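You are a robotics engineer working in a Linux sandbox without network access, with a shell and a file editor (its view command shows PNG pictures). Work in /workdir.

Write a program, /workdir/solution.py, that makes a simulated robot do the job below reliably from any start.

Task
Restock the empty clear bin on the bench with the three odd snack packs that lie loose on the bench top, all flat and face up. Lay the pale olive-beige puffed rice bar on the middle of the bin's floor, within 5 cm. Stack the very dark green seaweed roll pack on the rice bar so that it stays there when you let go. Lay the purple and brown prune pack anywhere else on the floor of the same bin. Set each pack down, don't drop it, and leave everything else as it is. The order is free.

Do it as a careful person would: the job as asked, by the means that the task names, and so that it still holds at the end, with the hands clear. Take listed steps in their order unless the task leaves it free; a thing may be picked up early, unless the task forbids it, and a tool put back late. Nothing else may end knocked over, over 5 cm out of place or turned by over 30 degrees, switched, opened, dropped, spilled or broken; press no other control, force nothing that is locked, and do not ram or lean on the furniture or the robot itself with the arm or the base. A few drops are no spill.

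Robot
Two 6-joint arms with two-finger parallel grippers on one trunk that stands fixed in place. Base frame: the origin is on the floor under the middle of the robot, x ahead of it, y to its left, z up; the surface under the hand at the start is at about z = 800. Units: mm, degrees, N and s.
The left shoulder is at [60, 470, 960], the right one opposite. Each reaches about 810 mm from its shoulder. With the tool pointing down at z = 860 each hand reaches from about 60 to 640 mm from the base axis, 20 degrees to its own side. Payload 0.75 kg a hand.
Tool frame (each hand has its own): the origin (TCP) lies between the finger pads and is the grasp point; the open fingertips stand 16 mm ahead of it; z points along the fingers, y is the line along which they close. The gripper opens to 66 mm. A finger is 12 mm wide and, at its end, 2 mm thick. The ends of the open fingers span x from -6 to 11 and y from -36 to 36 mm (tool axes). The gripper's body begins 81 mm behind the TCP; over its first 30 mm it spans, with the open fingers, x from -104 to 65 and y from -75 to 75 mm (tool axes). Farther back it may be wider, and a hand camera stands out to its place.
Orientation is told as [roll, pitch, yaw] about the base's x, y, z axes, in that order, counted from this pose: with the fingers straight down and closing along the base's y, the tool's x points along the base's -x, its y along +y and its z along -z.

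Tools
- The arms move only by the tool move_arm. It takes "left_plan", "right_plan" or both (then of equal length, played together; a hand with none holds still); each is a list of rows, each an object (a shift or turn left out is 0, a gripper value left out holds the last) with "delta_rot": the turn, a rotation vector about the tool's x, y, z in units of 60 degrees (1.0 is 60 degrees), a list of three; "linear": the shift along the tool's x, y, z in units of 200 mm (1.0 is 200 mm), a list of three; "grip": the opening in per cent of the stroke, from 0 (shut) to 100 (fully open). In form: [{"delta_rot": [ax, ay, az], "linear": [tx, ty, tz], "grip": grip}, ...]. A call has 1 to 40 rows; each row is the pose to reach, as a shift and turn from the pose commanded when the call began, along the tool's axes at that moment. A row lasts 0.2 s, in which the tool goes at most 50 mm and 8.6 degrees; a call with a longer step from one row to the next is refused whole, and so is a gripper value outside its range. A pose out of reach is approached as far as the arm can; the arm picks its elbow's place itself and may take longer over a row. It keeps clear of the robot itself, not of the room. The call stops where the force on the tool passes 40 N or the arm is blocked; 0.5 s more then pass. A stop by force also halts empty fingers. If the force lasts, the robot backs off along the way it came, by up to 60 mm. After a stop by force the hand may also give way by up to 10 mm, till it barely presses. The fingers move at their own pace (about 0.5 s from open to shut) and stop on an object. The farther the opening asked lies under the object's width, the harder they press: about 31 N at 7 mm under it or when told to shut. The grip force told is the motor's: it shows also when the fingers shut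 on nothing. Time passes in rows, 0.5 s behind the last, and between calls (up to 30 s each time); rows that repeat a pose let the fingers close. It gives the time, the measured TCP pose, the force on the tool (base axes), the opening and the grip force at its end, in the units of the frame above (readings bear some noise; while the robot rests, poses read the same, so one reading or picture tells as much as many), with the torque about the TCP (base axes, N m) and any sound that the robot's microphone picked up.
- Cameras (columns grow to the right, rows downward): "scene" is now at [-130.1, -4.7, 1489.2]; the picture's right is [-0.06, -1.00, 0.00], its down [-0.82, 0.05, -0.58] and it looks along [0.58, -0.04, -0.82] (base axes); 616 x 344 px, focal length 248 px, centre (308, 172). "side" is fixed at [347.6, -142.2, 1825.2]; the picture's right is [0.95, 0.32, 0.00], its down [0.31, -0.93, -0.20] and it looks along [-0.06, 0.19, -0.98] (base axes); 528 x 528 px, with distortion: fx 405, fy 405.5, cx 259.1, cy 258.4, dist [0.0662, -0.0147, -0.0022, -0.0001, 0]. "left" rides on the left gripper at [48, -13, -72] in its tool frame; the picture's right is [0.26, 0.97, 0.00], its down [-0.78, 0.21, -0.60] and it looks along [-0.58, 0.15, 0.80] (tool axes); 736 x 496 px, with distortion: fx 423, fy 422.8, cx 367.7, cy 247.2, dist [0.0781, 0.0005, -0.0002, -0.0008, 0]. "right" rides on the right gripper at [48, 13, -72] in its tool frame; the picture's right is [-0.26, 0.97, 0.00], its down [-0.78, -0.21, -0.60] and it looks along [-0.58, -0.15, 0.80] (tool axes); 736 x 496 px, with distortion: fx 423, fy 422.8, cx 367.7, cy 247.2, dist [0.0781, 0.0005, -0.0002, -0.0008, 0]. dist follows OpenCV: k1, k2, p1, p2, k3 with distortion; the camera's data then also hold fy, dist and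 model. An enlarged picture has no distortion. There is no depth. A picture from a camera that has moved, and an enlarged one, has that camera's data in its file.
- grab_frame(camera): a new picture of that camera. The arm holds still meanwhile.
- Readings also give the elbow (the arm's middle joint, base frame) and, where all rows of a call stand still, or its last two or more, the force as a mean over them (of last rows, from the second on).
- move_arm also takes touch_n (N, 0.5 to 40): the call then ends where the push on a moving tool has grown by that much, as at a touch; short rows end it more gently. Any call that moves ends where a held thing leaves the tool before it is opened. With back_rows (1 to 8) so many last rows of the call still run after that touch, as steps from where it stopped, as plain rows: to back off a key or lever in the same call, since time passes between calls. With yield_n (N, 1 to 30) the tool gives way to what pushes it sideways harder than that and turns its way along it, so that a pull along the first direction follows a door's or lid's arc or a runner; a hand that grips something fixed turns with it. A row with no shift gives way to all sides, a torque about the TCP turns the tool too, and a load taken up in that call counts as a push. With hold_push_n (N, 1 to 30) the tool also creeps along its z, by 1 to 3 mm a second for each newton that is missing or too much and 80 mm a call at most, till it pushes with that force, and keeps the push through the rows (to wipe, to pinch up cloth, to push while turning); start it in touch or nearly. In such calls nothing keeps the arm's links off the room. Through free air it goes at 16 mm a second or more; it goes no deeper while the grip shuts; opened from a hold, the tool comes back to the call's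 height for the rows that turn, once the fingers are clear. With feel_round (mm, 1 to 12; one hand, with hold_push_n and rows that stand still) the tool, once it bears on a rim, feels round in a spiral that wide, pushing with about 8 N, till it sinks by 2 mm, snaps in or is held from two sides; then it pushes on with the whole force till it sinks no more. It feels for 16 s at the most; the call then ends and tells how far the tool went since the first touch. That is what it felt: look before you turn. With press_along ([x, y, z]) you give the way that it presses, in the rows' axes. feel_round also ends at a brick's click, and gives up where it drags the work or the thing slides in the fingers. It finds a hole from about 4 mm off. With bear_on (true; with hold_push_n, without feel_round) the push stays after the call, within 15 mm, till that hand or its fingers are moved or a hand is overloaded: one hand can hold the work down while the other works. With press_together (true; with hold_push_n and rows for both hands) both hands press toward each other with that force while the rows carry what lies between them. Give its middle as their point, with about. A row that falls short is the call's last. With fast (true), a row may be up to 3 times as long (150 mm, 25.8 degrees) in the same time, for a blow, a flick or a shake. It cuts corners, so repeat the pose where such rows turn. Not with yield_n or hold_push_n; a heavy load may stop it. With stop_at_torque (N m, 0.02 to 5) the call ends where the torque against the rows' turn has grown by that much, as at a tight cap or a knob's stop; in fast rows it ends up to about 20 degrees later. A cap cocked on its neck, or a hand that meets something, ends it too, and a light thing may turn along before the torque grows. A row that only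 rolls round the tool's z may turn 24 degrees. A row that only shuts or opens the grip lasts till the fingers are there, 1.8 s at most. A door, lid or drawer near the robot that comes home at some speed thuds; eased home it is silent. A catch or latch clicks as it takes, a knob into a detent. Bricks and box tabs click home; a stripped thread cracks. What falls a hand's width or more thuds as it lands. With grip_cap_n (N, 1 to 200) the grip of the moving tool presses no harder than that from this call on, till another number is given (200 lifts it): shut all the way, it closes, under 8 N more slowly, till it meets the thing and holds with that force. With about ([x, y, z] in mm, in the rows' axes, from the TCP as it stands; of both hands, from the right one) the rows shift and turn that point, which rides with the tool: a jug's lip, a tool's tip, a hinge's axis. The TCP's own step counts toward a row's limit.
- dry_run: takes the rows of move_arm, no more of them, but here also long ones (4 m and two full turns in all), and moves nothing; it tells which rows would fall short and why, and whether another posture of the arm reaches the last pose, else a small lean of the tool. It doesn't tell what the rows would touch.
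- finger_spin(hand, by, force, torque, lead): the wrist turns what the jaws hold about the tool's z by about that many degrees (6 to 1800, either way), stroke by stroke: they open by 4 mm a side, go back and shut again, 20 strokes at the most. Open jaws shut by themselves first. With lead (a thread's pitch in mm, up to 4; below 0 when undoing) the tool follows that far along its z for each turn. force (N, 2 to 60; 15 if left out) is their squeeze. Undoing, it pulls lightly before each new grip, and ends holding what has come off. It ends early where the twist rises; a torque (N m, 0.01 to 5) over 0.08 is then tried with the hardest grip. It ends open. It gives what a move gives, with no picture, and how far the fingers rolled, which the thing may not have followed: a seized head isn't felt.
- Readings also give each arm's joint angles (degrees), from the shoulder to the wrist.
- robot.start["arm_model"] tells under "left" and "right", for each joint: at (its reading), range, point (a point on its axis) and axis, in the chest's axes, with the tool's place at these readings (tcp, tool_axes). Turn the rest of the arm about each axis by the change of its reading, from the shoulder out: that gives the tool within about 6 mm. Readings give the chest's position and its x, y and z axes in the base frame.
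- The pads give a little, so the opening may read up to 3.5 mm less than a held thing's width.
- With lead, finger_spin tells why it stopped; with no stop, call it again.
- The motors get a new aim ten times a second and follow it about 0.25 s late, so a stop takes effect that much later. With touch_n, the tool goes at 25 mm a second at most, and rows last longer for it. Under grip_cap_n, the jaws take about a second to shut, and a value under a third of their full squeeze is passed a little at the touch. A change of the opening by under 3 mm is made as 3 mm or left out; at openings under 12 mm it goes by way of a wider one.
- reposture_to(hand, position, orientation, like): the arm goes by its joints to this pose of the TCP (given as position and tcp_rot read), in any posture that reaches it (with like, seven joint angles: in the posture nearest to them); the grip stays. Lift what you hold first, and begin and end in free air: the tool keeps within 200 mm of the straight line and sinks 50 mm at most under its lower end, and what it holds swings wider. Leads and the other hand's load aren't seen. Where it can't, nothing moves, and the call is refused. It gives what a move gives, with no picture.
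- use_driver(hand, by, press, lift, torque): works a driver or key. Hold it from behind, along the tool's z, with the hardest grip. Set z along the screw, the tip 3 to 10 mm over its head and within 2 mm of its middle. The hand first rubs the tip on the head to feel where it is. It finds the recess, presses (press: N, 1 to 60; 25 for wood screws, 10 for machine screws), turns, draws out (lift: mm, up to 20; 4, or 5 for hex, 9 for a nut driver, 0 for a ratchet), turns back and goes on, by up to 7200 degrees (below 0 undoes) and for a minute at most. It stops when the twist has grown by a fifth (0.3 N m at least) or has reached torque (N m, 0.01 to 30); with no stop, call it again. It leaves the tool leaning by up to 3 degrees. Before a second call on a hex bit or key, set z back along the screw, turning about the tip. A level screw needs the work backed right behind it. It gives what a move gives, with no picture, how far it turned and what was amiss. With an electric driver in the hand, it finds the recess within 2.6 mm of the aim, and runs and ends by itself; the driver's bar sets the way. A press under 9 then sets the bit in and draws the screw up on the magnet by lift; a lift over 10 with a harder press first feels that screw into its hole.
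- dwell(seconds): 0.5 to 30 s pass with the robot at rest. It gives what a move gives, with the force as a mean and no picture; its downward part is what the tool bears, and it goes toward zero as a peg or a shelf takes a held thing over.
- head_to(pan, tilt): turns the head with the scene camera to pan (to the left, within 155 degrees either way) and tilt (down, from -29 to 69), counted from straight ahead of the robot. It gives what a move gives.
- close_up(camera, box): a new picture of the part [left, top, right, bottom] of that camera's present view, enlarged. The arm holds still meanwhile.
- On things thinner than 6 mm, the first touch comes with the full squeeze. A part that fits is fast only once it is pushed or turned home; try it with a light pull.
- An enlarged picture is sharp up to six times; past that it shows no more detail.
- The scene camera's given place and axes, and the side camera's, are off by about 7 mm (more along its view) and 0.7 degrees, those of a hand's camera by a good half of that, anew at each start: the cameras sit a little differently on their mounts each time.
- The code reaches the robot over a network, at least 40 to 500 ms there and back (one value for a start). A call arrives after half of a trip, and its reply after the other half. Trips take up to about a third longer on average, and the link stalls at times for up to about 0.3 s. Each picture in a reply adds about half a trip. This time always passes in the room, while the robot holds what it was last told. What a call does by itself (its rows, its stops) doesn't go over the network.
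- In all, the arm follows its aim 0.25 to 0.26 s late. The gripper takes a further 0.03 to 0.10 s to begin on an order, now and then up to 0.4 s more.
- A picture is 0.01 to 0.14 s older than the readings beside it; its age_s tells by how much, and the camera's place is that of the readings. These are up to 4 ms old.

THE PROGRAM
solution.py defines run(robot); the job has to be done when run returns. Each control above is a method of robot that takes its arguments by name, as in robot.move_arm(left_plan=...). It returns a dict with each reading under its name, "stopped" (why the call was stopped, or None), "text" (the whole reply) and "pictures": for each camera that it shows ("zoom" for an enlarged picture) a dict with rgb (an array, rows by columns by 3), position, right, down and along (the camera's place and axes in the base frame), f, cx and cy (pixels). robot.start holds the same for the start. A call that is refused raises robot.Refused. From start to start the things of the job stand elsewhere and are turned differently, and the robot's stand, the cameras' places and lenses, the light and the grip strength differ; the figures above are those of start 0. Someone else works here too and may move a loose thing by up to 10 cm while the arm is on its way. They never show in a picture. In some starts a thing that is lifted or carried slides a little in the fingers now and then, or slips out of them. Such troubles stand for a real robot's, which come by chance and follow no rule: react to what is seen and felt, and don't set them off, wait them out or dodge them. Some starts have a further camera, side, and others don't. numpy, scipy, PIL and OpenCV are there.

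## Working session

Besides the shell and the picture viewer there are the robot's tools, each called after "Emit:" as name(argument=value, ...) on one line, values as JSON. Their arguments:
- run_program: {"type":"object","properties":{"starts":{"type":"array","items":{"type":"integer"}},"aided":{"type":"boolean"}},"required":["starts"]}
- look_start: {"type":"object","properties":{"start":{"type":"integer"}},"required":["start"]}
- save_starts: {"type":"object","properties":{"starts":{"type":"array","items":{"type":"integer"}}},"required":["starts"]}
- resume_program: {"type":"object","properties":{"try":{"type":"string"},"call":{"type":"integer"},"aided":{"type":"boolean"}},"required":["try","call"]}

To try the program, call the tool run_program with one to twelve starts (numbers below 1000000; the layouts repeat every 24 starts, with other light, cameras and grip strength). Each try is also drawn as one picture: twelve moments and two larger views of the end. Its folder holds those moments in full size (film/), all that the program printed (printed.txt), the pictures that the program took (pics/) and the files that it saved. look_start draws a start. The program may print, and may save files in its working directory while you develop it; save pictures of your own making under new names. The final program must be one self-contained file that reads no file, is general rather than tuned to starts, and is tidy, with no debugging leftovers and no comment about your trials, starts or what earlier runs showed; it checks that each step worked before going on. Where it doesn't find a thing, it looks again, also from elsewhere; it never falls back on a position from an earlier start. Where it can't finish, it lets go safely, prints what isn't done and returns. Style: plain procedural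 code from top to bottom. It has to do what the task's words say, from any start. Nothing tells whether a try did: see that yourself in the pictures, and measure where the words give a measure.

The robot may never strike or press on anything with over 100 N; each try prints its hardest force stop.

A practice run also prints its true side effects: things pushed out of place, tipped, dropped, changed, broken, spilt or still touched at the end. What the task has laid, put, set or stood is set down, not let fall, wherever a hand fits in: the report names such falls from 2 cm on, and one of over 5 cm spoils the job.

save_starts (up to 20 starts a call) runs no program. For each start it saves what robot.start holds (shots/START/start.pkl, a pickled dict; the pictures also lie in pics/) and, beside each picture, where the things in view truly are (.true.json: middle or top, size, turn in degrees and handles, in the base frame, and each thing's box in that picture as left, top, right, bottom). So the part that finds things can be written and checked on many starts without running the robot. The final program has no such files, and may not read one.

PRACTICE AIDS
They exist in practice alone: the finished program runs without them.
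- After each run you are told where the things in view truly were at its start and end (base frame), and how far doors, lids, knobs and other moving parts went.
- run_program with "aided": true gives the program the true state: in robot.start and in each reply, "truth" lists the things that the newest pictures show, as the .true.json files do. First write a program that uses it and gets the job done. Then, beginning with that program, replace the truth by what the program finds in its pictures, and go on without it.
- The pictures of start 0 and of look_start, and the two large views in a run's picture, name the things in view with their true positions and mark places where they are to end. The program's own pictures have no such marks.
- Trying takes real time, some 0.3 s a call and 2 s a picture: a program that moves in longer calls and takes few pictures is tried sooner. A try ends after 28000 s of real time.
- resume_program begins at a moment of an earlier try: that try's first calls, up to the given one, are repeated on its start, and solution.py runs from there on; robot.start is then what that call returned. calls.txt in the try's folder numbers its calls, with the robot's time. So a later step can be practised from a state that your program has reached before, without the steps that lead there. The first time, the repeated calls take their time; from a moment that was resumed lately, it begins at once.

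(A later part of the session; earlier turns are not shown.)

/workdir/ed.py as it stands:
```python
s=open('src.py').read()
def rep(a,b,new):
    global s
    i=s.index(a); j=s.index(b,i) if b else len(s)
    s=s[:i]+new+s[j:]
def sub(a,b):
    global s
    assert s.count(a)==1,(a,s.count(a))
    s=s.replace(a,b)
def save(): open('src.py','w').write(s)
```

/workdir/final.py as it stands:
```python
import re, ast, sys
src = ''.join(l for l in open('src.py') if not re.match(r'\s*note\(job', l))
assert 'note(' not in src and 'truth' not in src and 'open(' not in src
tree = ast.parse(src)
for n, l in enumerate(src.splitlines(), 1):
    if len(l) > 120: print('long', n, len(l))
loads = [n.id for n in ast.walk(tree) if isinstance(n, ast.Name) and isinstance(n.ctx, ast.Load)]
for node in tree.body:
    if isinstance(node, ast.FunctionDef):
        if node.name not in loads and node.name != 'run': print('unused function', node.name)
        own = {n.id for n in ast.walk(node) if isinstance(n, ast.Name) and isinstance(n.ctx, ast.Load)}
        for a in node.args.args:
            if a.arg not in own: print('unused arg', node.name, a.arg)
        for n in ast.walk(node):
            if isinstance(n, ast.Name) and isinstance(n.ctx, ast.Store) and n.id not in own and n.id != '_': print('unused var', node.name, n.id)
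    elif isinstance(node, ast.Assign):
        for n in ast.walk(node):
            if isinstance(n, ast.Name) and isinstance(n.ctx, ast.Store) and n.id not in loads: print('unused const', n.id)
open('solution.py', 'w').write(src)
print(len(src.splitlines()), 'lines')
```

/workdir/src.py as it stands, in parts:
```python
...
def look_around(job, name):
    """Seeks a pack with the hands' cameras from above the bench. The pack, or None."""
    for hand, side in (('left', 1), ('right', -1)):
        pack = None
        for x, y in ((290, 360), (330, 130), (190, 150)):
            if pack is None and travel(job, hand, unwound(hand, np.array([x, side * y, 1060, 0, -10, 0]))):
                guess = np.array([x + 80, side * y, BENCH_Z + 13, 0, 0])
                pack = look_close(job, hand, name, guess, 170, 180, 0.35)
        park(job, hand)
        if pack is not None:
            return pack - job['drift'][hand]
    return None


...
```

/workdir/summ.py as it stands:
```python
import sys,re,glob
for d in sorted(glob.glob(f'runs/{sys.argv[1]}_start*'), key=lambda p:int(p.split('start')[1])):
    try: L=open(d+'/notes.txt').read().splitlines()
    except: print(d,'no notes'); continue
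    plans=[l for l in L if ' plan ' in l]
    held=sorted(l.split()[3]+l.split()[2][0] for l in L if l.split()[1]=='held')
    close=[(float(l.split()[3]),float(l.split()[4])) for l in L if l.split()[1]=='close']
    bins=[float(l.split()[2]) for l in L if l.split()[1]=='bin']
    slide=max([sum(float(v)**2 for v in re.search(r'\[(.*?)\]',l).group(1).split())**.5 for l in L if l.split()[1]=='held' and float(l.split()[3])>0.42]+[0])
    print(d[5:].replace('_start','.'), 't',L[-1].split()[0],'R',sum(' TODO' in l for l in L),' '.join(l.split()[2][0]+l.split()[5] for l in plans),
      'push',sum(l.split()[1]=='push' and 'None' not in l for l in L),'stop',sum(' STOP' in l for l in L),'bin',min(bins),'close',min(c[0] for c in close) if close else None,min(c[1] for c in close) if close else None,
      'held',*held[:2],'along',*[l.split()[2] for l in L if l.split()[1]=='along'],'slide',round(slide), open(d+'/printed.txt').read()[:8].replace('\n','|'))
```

Emit:
run_program(starts=[122,123,125,130])

```text
start 122: the program ran to its end; ended at 294 s after 271 calls; force stops 0; side effects: none; picture: runs/029_start122/film.png
truly, at the start (base frame, mm): puffed rice bar middle [524.0, 249.0, 814.0], turned -77.0 degrees; egg yolk cake bin top [450.0, 50.0, 804.0], turned -90.0 degrees; seaweed roll pack middle [492.0, -226.0, 811.0], turned 73.0 degrees; prune pack middle [311.0, -171.0, 811.0], turned -54.0 degrees; egg yolk cake bin middle [448.0, 50.0, 862.0], turned -90.0 degrees; bayberry key middle [671.0, 115.0, 880.0], slid to -0.0 (shut 0.0, open 2.0); cracker key middle [671.0, 73.0, 880.0], slid to -0.0 (shut 0.0, open 2.0); egg cake key middle [671.0, 157.0, 880.0], slid to -0.0 (shut 0.0, open 2.0); tare key middle [671.0, 31.0, 880.0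], slid to -0.0 (shut 0.0, open 2.0); bayberry sachet middle [615.0, -137.0, 812.0], turned -86.0 degrees; egg cake pack middle [606.0, -238.0, 819.0], turned -93.0 degrees; ginger key middle [671.0, 199.0, 880.0], slid to -0.0 (shut 0.0, open 2.0); print key middle [671.0, -11.0, 880.0], slid to -0.0 (shut 0.0, open 2.0); wafer key middle [671.0, 241.0, 880.0], slid to -0.0 (shut 0.0, open 2.0); returns tray middle [650.0, -195.0, 815.0], turned -90.0 degrees; bayberry sachet middle [590.0, 388.0, 849.0], turned 173.0 degrees
truly, at the end (base frame, mm): puffed rice bar middle [463.0, 74.0, 816.0]; egg yolk cake bin top [450.0, 50.0, 804.0], turned -90.0 degrees; seaweed roll pack middle [464.0, 75.0, 836.0]; prune pack middle [379.0, 40.0, 813.0]; bayberry sachet middle [617.0, 499.0, 880.0], turned 61.0 degrees; bayberry sachet middle [590.0, 388.0, 849.0], turned 173.0 degrees; bayberry sachet middle [639.0, 516.0, 897.0], turned -92.0 degrees; bayberry sachet middle [613.0, 484.0, 846.0], turned -149.0 degrees; bayberry sachet middle [603.0, 383.0, 825.0], turned -91.0 degrees; bayberry sachet middle [652.0, 396.0, 888.0], turned 150.0 degrees; paper bag middle [640.0, -450.0, 890.0]; bayberry sachet middle [674.0, 500.0, 905.0], turned -74.0 degrees; bayberry sachet middle [619.0, 502.0, 813.0], turned 68.0 degrees; bayberry sachet middle [654.0, 383.0, 848.0], turned 100.0 degrees; bayberry sachet middle [636.0, 401.0, 814.0], turned -144.0 degrees; bayberry sachet middle [694.0, 388.0, 909.0], turned -176.0 degrees
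truly, parts that move: bayberry key slides from 0 (shut) to 2 (open) mm: -0 at the start, -0 to -0 on the way, -0 at the end; cracker key slides from 0 (shut) to 2 (open) mm: -0 at the start, -0 to -0 on the way, -0 at the end; egg cake key slides from 0 (shut) to 2 (open) mm: -0 at the start, -0 to -0 on the way, -0 at the end; tare key slides from 0 (shut) to 2 (open) mm: -0 at the start, -0 to -0 on the way, -0 at the end; ginger key slides from 0 (shut) to 2 (open) mm: -0 at the start, -0 to -0 on the way, -0 at the end; print key slides from 0 (shut) to 2 (open) mm: -0 at the start, -0 to -0 on the way, -0 at the end; wafer key slides from 0 (shut) to 2 (open) mm: -0 at the start, -0 to -0 on the way, -0 at the end; top middle bench drawer slides from 0 (shut) to 400 (open) mm: 0 at the start, 0 to 0 on the way, 0 at the end
Done: the three packs lie in the bin as asked.

start 123: the program ran to its end; ended at 286 s after 203 calls; force stops 0; side effects: none; picture: runs/029_start123/film.png
truly, at the start (base frame, mm): puffed rice bar middle [312.0, 306.0, 814.0], turned -128.0 degrees; egg yolk cake bin top [359.0, 62.0, 804.0], turned 91.0 degrees; seaweed roll pack middle [402.0, -272.0, 811.0], turned -68.0 degrees; prune pack middle [303.0, -233.0, 811.0], turned -84.0 degrees; egg yolk cake bin middle [361.0, 62.0, 862.0], turned 91.0 degrees; bayberry sachet middle [565.0, -187.0, 812.0], turned -86.0 degrees; egg cake pack middle [556.0, -288.0, 819.0], turned -93.0 degrees; print key middle [621.0, -61.0, 880.0], slid to -0.0 (shut 0.0, open 2.0); tare key middle [621.0, -19.0, 880.0], slid to -0.0 (shut 0.0, open 2.0); returns tray middle [600.0, -245.0, 815.0], turned -90.0 degrees; bayberry key middle [621.0, 65.0, 880.0],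 slid to -0.0 (shut 0.0, open 2.0); egg cake key middle [621.0, 107.0, 880.0], slid to -0.0 (shut 0.0, open 2.0); cracker key middle [621.0, 23.0, 880.0], slid to -0.0 (shut 0.0, open 2.0); ginger key middle [621.0, 149.0, 880.0], slid to -0.0 (shut 0.0, open 2.0); wafer key middle [621.0, 191.0, 880.0], slid to -0.0 (shut 0.0, open 2.0); soda cracker pack middle [645.0, -290.0, 816.0], turned -88.0 degrees
truly, at the end (base frame, mm): puffed rice bar middle [341.0, 54.0, 816.0]; egg yolk cake bin top [359.0, 62.0, 804.0], turned 91.0 degrees; seaweed roll pack middle [333.0, 54.0, 836.0]; prune pack middle [445.0, 62.0, 813.0]; bayberry sachet middle [567.0, 449.0, 880.0], turned 61.0 degrees; bayberry sachet middle [589.0, 466.0, 897.0], turned -92.0 degrees; bayberry sachet middle [563.0, 434.0, 846.0], turned -149.0 degrees; bayberry sachet middle [540.0, 338.0, 849.0], turned 173.0 degrees; bayberry sachet middle [624.0, 450.0, 905.0], turned -74.0 degrees; bayberry sachet middle [601.0, 451.0, 858.0], turned 82.0 degrees; bayberry sachet middle [570.0, 452.0, 813.0], turned 68.0 degrees; paper bag middle [590.0, -500.0, 890.0]; bayberry sachet middle [602.0, 345.0, 888.0], turned 150.0 degrees; bayberry sachet middle [553.0, 333.0, 825.0], turned -91.0 degrees; bayberry sachet middle [657.0, 467.0, 905.0], turned 88.0 degrees; bayberry sachet middle [604.0, 333.0, 848.0], turned 100.0 degrees
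truly, parts that move: print key slides from 0 (shut) to 2 (open) mm: -0 at the start, -0 to -0 on the way, -0 at the end; tare key slides from 0 (shut) to 2 (open) mm: -0 at the start, -0 to -0 on the way, -0 at the end; bayberry key slides from 0 (shut) to 2 (open) mm: -0 at the start, -0 to -0 on the way, -0 at the end; egg cake key slides from 0 (shut) to 2 (open) mm: -0 at the start, -0 to -0 on the way, -0 at the end; cracker key slides from 0 (shut) to 2 (open) mm: -0 at the start, -0 to -0 on the way, -0 at the end; ginger key slides from 0 (shut) to 2 (open) mm: -0 at the start, -0 to -0 on the way, -0 at the end; wafer key slides from 0 (shut) to 2 (open) mm: -0 at the start, -0 to -0 on the way, -0 at the end; top middle bench drawer slides from 0 (shut) to 400 (open) mm: 0 at the start, 0 to 0 on the way, 0 at the end
Done: the three packs lie in the bin as asked.

start 125: the program ran to its end; ended at 321 s after 237 calls; force stops 0; side effects: none; picture: runs/029_start125/film.png
truly, at the start (base frame, mm): puffed rice bar middle [356.0, 261.0, 814.0], turned 56.0 degrees; egg yolk cake bin top [374.0, -57.0, 804.0], turned -93.0 degrees; seaweed roll pack middle [380.0, -345.0, 811.0], turned -97.0 degrees; prune pack middle [269.0, -281.0, 811.0], turned 33.0 degrees; egg yolk cake bin middle [372.0, -57.0, 862.0], turned -93.0 degrees; egg cake key middle [621.0, 57.0, 880.0], slid to -0.0 (shut 0.0, open 2.0); ginger key middle [621.0, 99.0, 880.0], slid to -0.0 (shut 0.0, open 2.0); bayberry key middle [621.0, 15.0, 880.0], slid to -0.0 (shut 0.0, open 2.0); wafer key middle [621.0, 141.0, 880.0], slid to -0.0 (shut 0.0, open 2.0); cracker key middle [621.0, -27.0, 880.0], slid to -0.0 (shut 0.0, open 2.0); egg cake pack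 middle [556.0, -338.0, 819.0], turned -93.0 degrees; bayberry sachet middle [540.0, 288.0, 849.0], turned 173.0 degrees; tare key middle [621.0, -69.0, 880.0], slid to -0.0 (shut 0.0, open 2.0); bayberry sachet middle [553.0, 283.0, 825.0], turned -91.0 degrees; print key middle [621.0, -111.0, 880.0], slid to -0.0 (shut 0.0, open 2.0); bayberry sachet middle [565.0, -237.0, 812.0], turned -86.0 degrees
truly, at the end (base frame, mm): puffed rice bar middle [410.0, -38.0, 816.0]; egg yolk cake bin top [378.0, -56.0, 804.0], turned -93.0 degrees; seaweed roll pack middle [404.0, -37.0, 836.0]; prune pack middle [288.0, -77.0, 813.0]; bayberry sachet middle [567.0, 399.0, 880.0], turned 61.0 degrees; bayberry sachet middle [589.0, 416.0, 897.0], turned -92.0 degrees; bayberry sachet middle [563.0, 384.0, 846.0], turned -149.0 degrees; bayberry sachet middle [624.0, 400.0, 905.0], turned -74.0 degrees; bayberry sachet middle [540.0, 288.0, 849.0], turned 173.0 degrees; bayberry sachet middle [601.0, 401.0, 858.0], turned 82.0 degrees; bayberry sachet middle [570.0, 402.0, 813.0], turned 68.0 degrees; paper bag middle [590.0, -550.0, 890.0]; bayberry sachet middle [602.0, 295.0, 888.0], turned 150.0 degrees; egg cake pack middle [556.0, -338.0, 819.0], turned -93.0 degrees; bayberry sachet middle [657.0, 417.0, 905.0], turned 88.0 degrees; bayberry sachet middle [553.0, 283.0, 825.0], turned -91.0 degrees
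truly, parts that move: egg cake key slides from 0 (shut) to 2 (open) mm: -0 at the start, -0 to -0 on the way, -0 at the end; ginger key slides from 0 (shut) to 2 (open) mm: -0 at the start, -0 to -0 on the way, -0 at the end; bayberry key slides from 0 (shut) to 2 (open) mm: -0 at the start, -0 to -0 on the way, -0 at the end; wafer key slides from 0 (shut) to 2 (open) mm: -0 at the start, -0 to -0 on the way, -0 at the end; cracker key slides from 0 (shut) to 2 (open) mm: -0 at the start, -0 to -0 on the way, -0 at the end; tare key slides from 0 (shut) to 2 (open) mm: -0 at the start, -0 to -0 on the way, -0 at the end; print key slides from 0 (shut) to 2 (open) mm: -0 at the start, -0 to -0 on the way, -0 at the end; top middle bench drawer slides from 0 (shut) to 400 (open) mm: 0 at the start, 0 to 0 on the way, 0 at the end
Done: the three packs lie in the bin as asked.

start 130: the program ran to its end; ended at 383 s after 262 calls; force stops 0; side effects: none; picture: runs/029_start130/film.png
truly, at the start (base frame, mm): puffed rice bar middle [265.0, 318.0, 814.0], turned 162.0 degrees; egg yolk cake bin top [392.0, 79.0, 804.0], turned 91.0 degrees; seaweed roll pack middle [346.0, -141.0, 811.0], turned -85.0 degrees; prune pack middle [320.0, -281.0, 811.0], turned -112.0 degrees; egg yolk cake bin middle [393.0, 79.0, 862.0], turned 91.0 degrees; egg cake key middle [621.0, 107.0, 880.0], slid to -0.0 (shut 0.0, open 2.0); ginger key middle [621.0, 149.0, 880.0], slid to -0.0 (shut 0.0, open 2.0); bayberry key middle [621.0, 65.0, 880.0], slid to -0.0 (shut 0.0, open 2.0); wafer key middle [621.0, 191.0, 880.0], slid to -0.0 (shut 0.0, open 2.0); cracker key middle [621.0, 23.0, 880.0], slid to -0.0 (shut 0.0, open 2.0); tare key middle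 [621.0, -19.0, 880.0], slid to -0.0 (shut 0.0, open 2.0); bayberry sachet middle [540.0, 338.0, 849.0], turned 173.0 degrees; bayberry sachet middle [553.0, 333.0, 825.0], turned -91.0 degrees; print key middle [621.0, -61.0, 880.0], slid to -0.0 (shut 0.0, open 2.0); bayberry sachet middle [602.0, 346.0, 888.0], turned 150.0 degrees; bayberry sachet middle [604.0, 333.0, 848.0], turned 100.0 degrees
truly, at the end (base frame, mm): puffed rice bar middle [413.0, 93.0, 815.0]; egg yolk cake bin top [387.0, 77.0, 804.0], turned 91.0 degrees; seaweed roll pack middle [412.0, 91.0, 836.0]; prune pack middle [320.0, 79.0, 813.0]; bayberry sachet middle [567.0, 449.0, 880.0], turned 61.0 degrees; bayberry sachet middle [589.0, 466.0, 897.0], turned -92.0 degrees; bayberry sachet middle [563.0, 434.0, 846.0], turned -149.0 degrees; bayberry sachet middle [540.0, 338.0, 849.0], turned 173.0 degrees; bayberry sachet middle [624.0, 450.0, 905.0], turned -74.0 degrees; bayberry sachet middle [601.0, 451.0, 858.0], turned 82.0 degrees; paper bag middle [590.0, -500.0, 890.0]; bayberry sachet middle [569.0, 452.0, 813.0], turned 68.0 degrees; bayberry sachet middle [602.0, 346.0, 888.0], turned 150.0 degrees; bayberry sachet middle [553.0, 333.0, 825.0], turned -91.0 degrees; bayberry sachet middle [657.0, 467.0, 905.0], turned 88.0 degrees; bayberry sachet middle [604.0, 333.0, 848.0], turned 100.0 degrees
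truly, parts that move: egg cake key slides from 0 (shut) to 2 (open) mm: -0 at the start, -0 to -0 on the way, -0 at the end; ginger key slides from 0 (shut) to 2 (open) mm: -0 at the start, -0 to -0 on the way, -0 at the end; bayberry key slides from 0 (shut) to 2 (open) mm: -0 at the start, -0 to -0 on the way, -0 at the end; wafer key slides from 0 (shut) to 2 (open) mm: -0 at the start, -0 to -0 on the way, -0 at the end; cracker key slides from 0 (shut) to 2 (open) mm: -0 at the start, -0 to -0 on the way, -0 at the end; tare key slides from 0 (shut) to 2 (open) mm: -0 at the start, -0 to -0 on the way, -0 at the end; print key slides from 0 (shut) to 2 (open) mm: -0 at the start, -0 to -0 on the way, -0 at the end; top middle bench drawer slides from 0 (shut) to 400 (open) mm: 0 at the start, 0 to 0 on the way, 0 at the end
Done: the three packs lie in the bin as asked.
```

```bash
cd /workdir && python summ.py 029 | cut -c1-220; for s in 122 123 125 130; do echo == $s; grep -E 'BLIND|close|TODO|STOP' runs/029_start$s/notes.txt | cut -c1-110 | awk '/BLIND/{b=$0; next} /close/{ if ($4+0<0.45 || b!="") print b" || "$0; b=""}' | head -14; done; python final.py; cp solution.py my/final1.py; md5sum solution.py
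```

```text
029.122 t 290 R 10 r0.15 p0.19 s0.16 push 0 stop 0 bin 0.92 close 0.07 0.19 held 0.48s 0.49s along slide 2 Done: th
029.123 t 279 R 6 r0.2 p0.27 s0.06 push 0 stop 0 bin 0.92 close 0.39 0.83 held 0.62p 0.63p along slide 6 Done: th
029.125 t 314 R 8 r0.05 p0.06 s0.01 push 0 stop 0 bin 0.97 close 0.1 0.19 held 0.58s 0.60s along slide 4 Done: th
029.130 t 375 R 8 r0.07 p0.12 s0.04 s0.04 push 0 stop 1 bin 0.93 close 0.08 0.28 held 0.32s 0.56s along slide 5 Done: th
== 122
20 BLIND seaweed [ 508. -243. 811. 73. 2.] || 25 close seaweed 0.13 0.28 1.00 [173.6 77.2 -2.6 0.7 1.4] #15
 || 29 close seaweed 0.11 0.91 1.00 [ 86.3 98.3 3.9 -78.2 5.8] #16
 || 32 close seaweed 0.09 0.28 1.00 [164.8 81.1 -1.3 111.6 2.4] #17
 || 57 close rice 0.37 0.94 0.72 [ 1. 1.5 -0.2 0.4 -0.9] #22
109 BLIND seaweed [ 508. -243. 811. 73. 2.] || 114 close seaweed 0.07 0.32 1.00 [ 169.9 72.4 0.4 -109. 0.9] #41
 || 118 close seaweed 0.10 0.19 0.79 [ 36.6 -56.8 1.7 90.7 0.9] #42
 || 121 close seaweed 0.11 0.71 1.00 [175.3 -77.6 7.5 107.4 5.3] #43
196 BLIND seaweed [ 508. -243. 811. 73. 2.] || 201 close seaweed 0.07 0.31 1.00 [ 169.1 64.6 -0.9 -110.1 1.5] #67
 || 205 close seaweed 0.11 0.21 0.69 [ 33.6 -77.8 -0.8 -36.7 0.5] #68
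 || 208 close seaweed 0.12 0.26 0.96 [156.3 -93.7 -2.7 -51.8 1.6] #69
 || 229 close rice 0.39 0.83 0.71 [ 3.7 3.6 -5.3 0.4 -1.9] #73
 || 245 close seaweed 0.42 0.96 0.79 [ 0.6 1.3 -0.8 -0.5 -1. ] #76
== 123
27 BLIND rice [321. 299. 814. 51. 3.] || 36 close rice 0.66 1.00 1.00 [ -55.4 -38.3 0.5 -125.4 1.1] #15
 || 56 close rice 0.39 0.83 0.79 [-0.2 -0.8 -0.8 0.1 -0.3] #19
== 125
25 BLIND prune [ 259. -283. 811. 32. 2.] || 32 close prune 0.21 0.24 1.00 [170.8 -78.6 1.9 -11.1 0.4] #15
 || 36 close prune 0.27 0.68 0.32 [ 95.5 -133.5 0.9 -146.7 0.6] #16
 || 40 close prune 0.11 0.34 1.00 [-75.8 120.9 0. 90.1 0.1] #17
135 BLIND prune [ 259. -283. 811. 32. 2.] || 143 close prune 0.20 0.19 1.00 [175.6 -68.9 2.7 -9. 0.4] #41
 || 147 close prune 0.33 0.57 0.44 [ 117.3 -130.9 0.1 -131.9 1.4] #42
 || 150 close prune 0.10 0.32 1.00 [-66.1 115.1 0.1 90.8 0.3] #43
 || 249 close rice 0.41 0.73 0.71 [ 0.1 1. -1.8 -3.9 3.4] #59
== 130
28 BLIND prune [ 313. -272. 811. -110. 9.] || 37 close prune 0.26 0.46 1.00 [181.4 -12.9 3.6 24.5 1.8] #15
 || 42 close prune 0.29 0.35 1.00 [122.6 -68.4 -0.4 -47.8 1.3] #16
 || 46 close prune 0.08 0.28 1.00 [-85. 146.4 -2. -97.6 0.6] #17
 || 72 close rice 0.43 0.98 0.69 [-0.2 0.7 -0.3 0.1 -0.3] #22
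138 BLIND prune [ 313. -272. 811. -110. 9.] || 148 close prune 0.29 0.37 1.00 [175.9 -15.1 5.5 45.8 1.6] #41
 || 152 close prune 0.29 0.35 1.00 [119.8 -64. -0.4 -47.9 1.3] #42
 || 157 close prune 0.09 0.32 1.00 [-89.4 151.5 -0.4 92.3 0.2] #43
 || 184 close prune 0.44 0.98 0.75 [ 3.6 -1. -0.9 -0.2 0.1] #48
 || 280 close rice 0.42 0.74 0.74 [11.3 -0.6 -4.9 -0.9 1. ] #59
1198 lines
b4ff3f3986a1d068f438d8e2238e1d56  solution.py
```

```bash
cd /workdir && for s in 122 123 125 130; do echo == $s; awk '/BLIND/{b=1} / packs /{b=0} b && / close /{print $3,$4,$5,$6}' runs/029_start$s/notes.txt | sort -k2 -r | head -7 | tr '\n' '|'; echo; done; grep -E 'STOP|held' runs/029_start130/notes.txt | cut -c1-260
```

```text
== 122
seaweed 0.54 0.94 0.53|seaweed 0.53 0.94 0.51|seaweed 0.52 0.94 0.49|seaweed 0.13 0.28 1.00|seaweed 0.12 0.26 0.96|seaweed 0.11 0.91 1.00|seaweed 0.11 0.71 1.00|
== 123
rice 0.66 1.00 1.00|
== 125
prune 0.49 0.97 0.56|prune 0.48 1.00 0.53|prune 0.33 0.57 0.44|prune 0.27 0.68 0.32|prune 0.21 0.24 1.00|prune 0.20 0.19 1.00|prune 0.11 0.34 1.00|
== 130
prune 0.56 0.98 0.76|prune 0.56 0.98 0.72|prune 0.29 0.37 1.00|prune 0.29 0.35 1.00|prune 0.29 0.35 1.00|prune 0.26 0.46 1.00|prune 0.09 0.32 1.00|
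91 held rice 0.78 [-2. 1. 4.] 0.6 #23
98 held rice 0.75 [2. 0. 2.] 0.8 #24
104 held rice 0.75 [2. 0. 2.] 0.7 #26
207 held prune 0.84 [ 1. 0. -0.] 0.4 #49
212 held prune 0.71 [0. 0. 2.] 0.3 #50
219 held prune 0.67 [ 1. 0. -0.] 1.3 #52
239 STOP right stopped in row 2 (right hand): the held thing left the tool; the commanded pose is now the measured one [328. 75. 832. -0. 20. 116.] [-7.3, -11.4, 1.4]
323 held seaweed 0.56 [ 1. 0. -0.] 0.1 #63
327 held seaweed 0.32 [1. 0. 2.] 0.8 #64
348 held seaweed 0.74 [0. 0. 0.] 0.5 #69
353 held seaweed 0.74 [ 1. 0. -0.] 0.2 #70
```

```bash
cd /workdir && python - <<'EOF'
exec(open('ed.py').read())
sub("guess, 170, 180, 0.35)", "guess, 170, 180, 0.4)")
save()
EOF
cp src.py src_v8.py; python final.py && python -c "import solution" && cp solution.py my/final1.py && md5sum solution.py && grep -c . solution.py
```

```text
1198 lines
27a118c82726d528df9a014a1b11ec9b  solution.py
967
```

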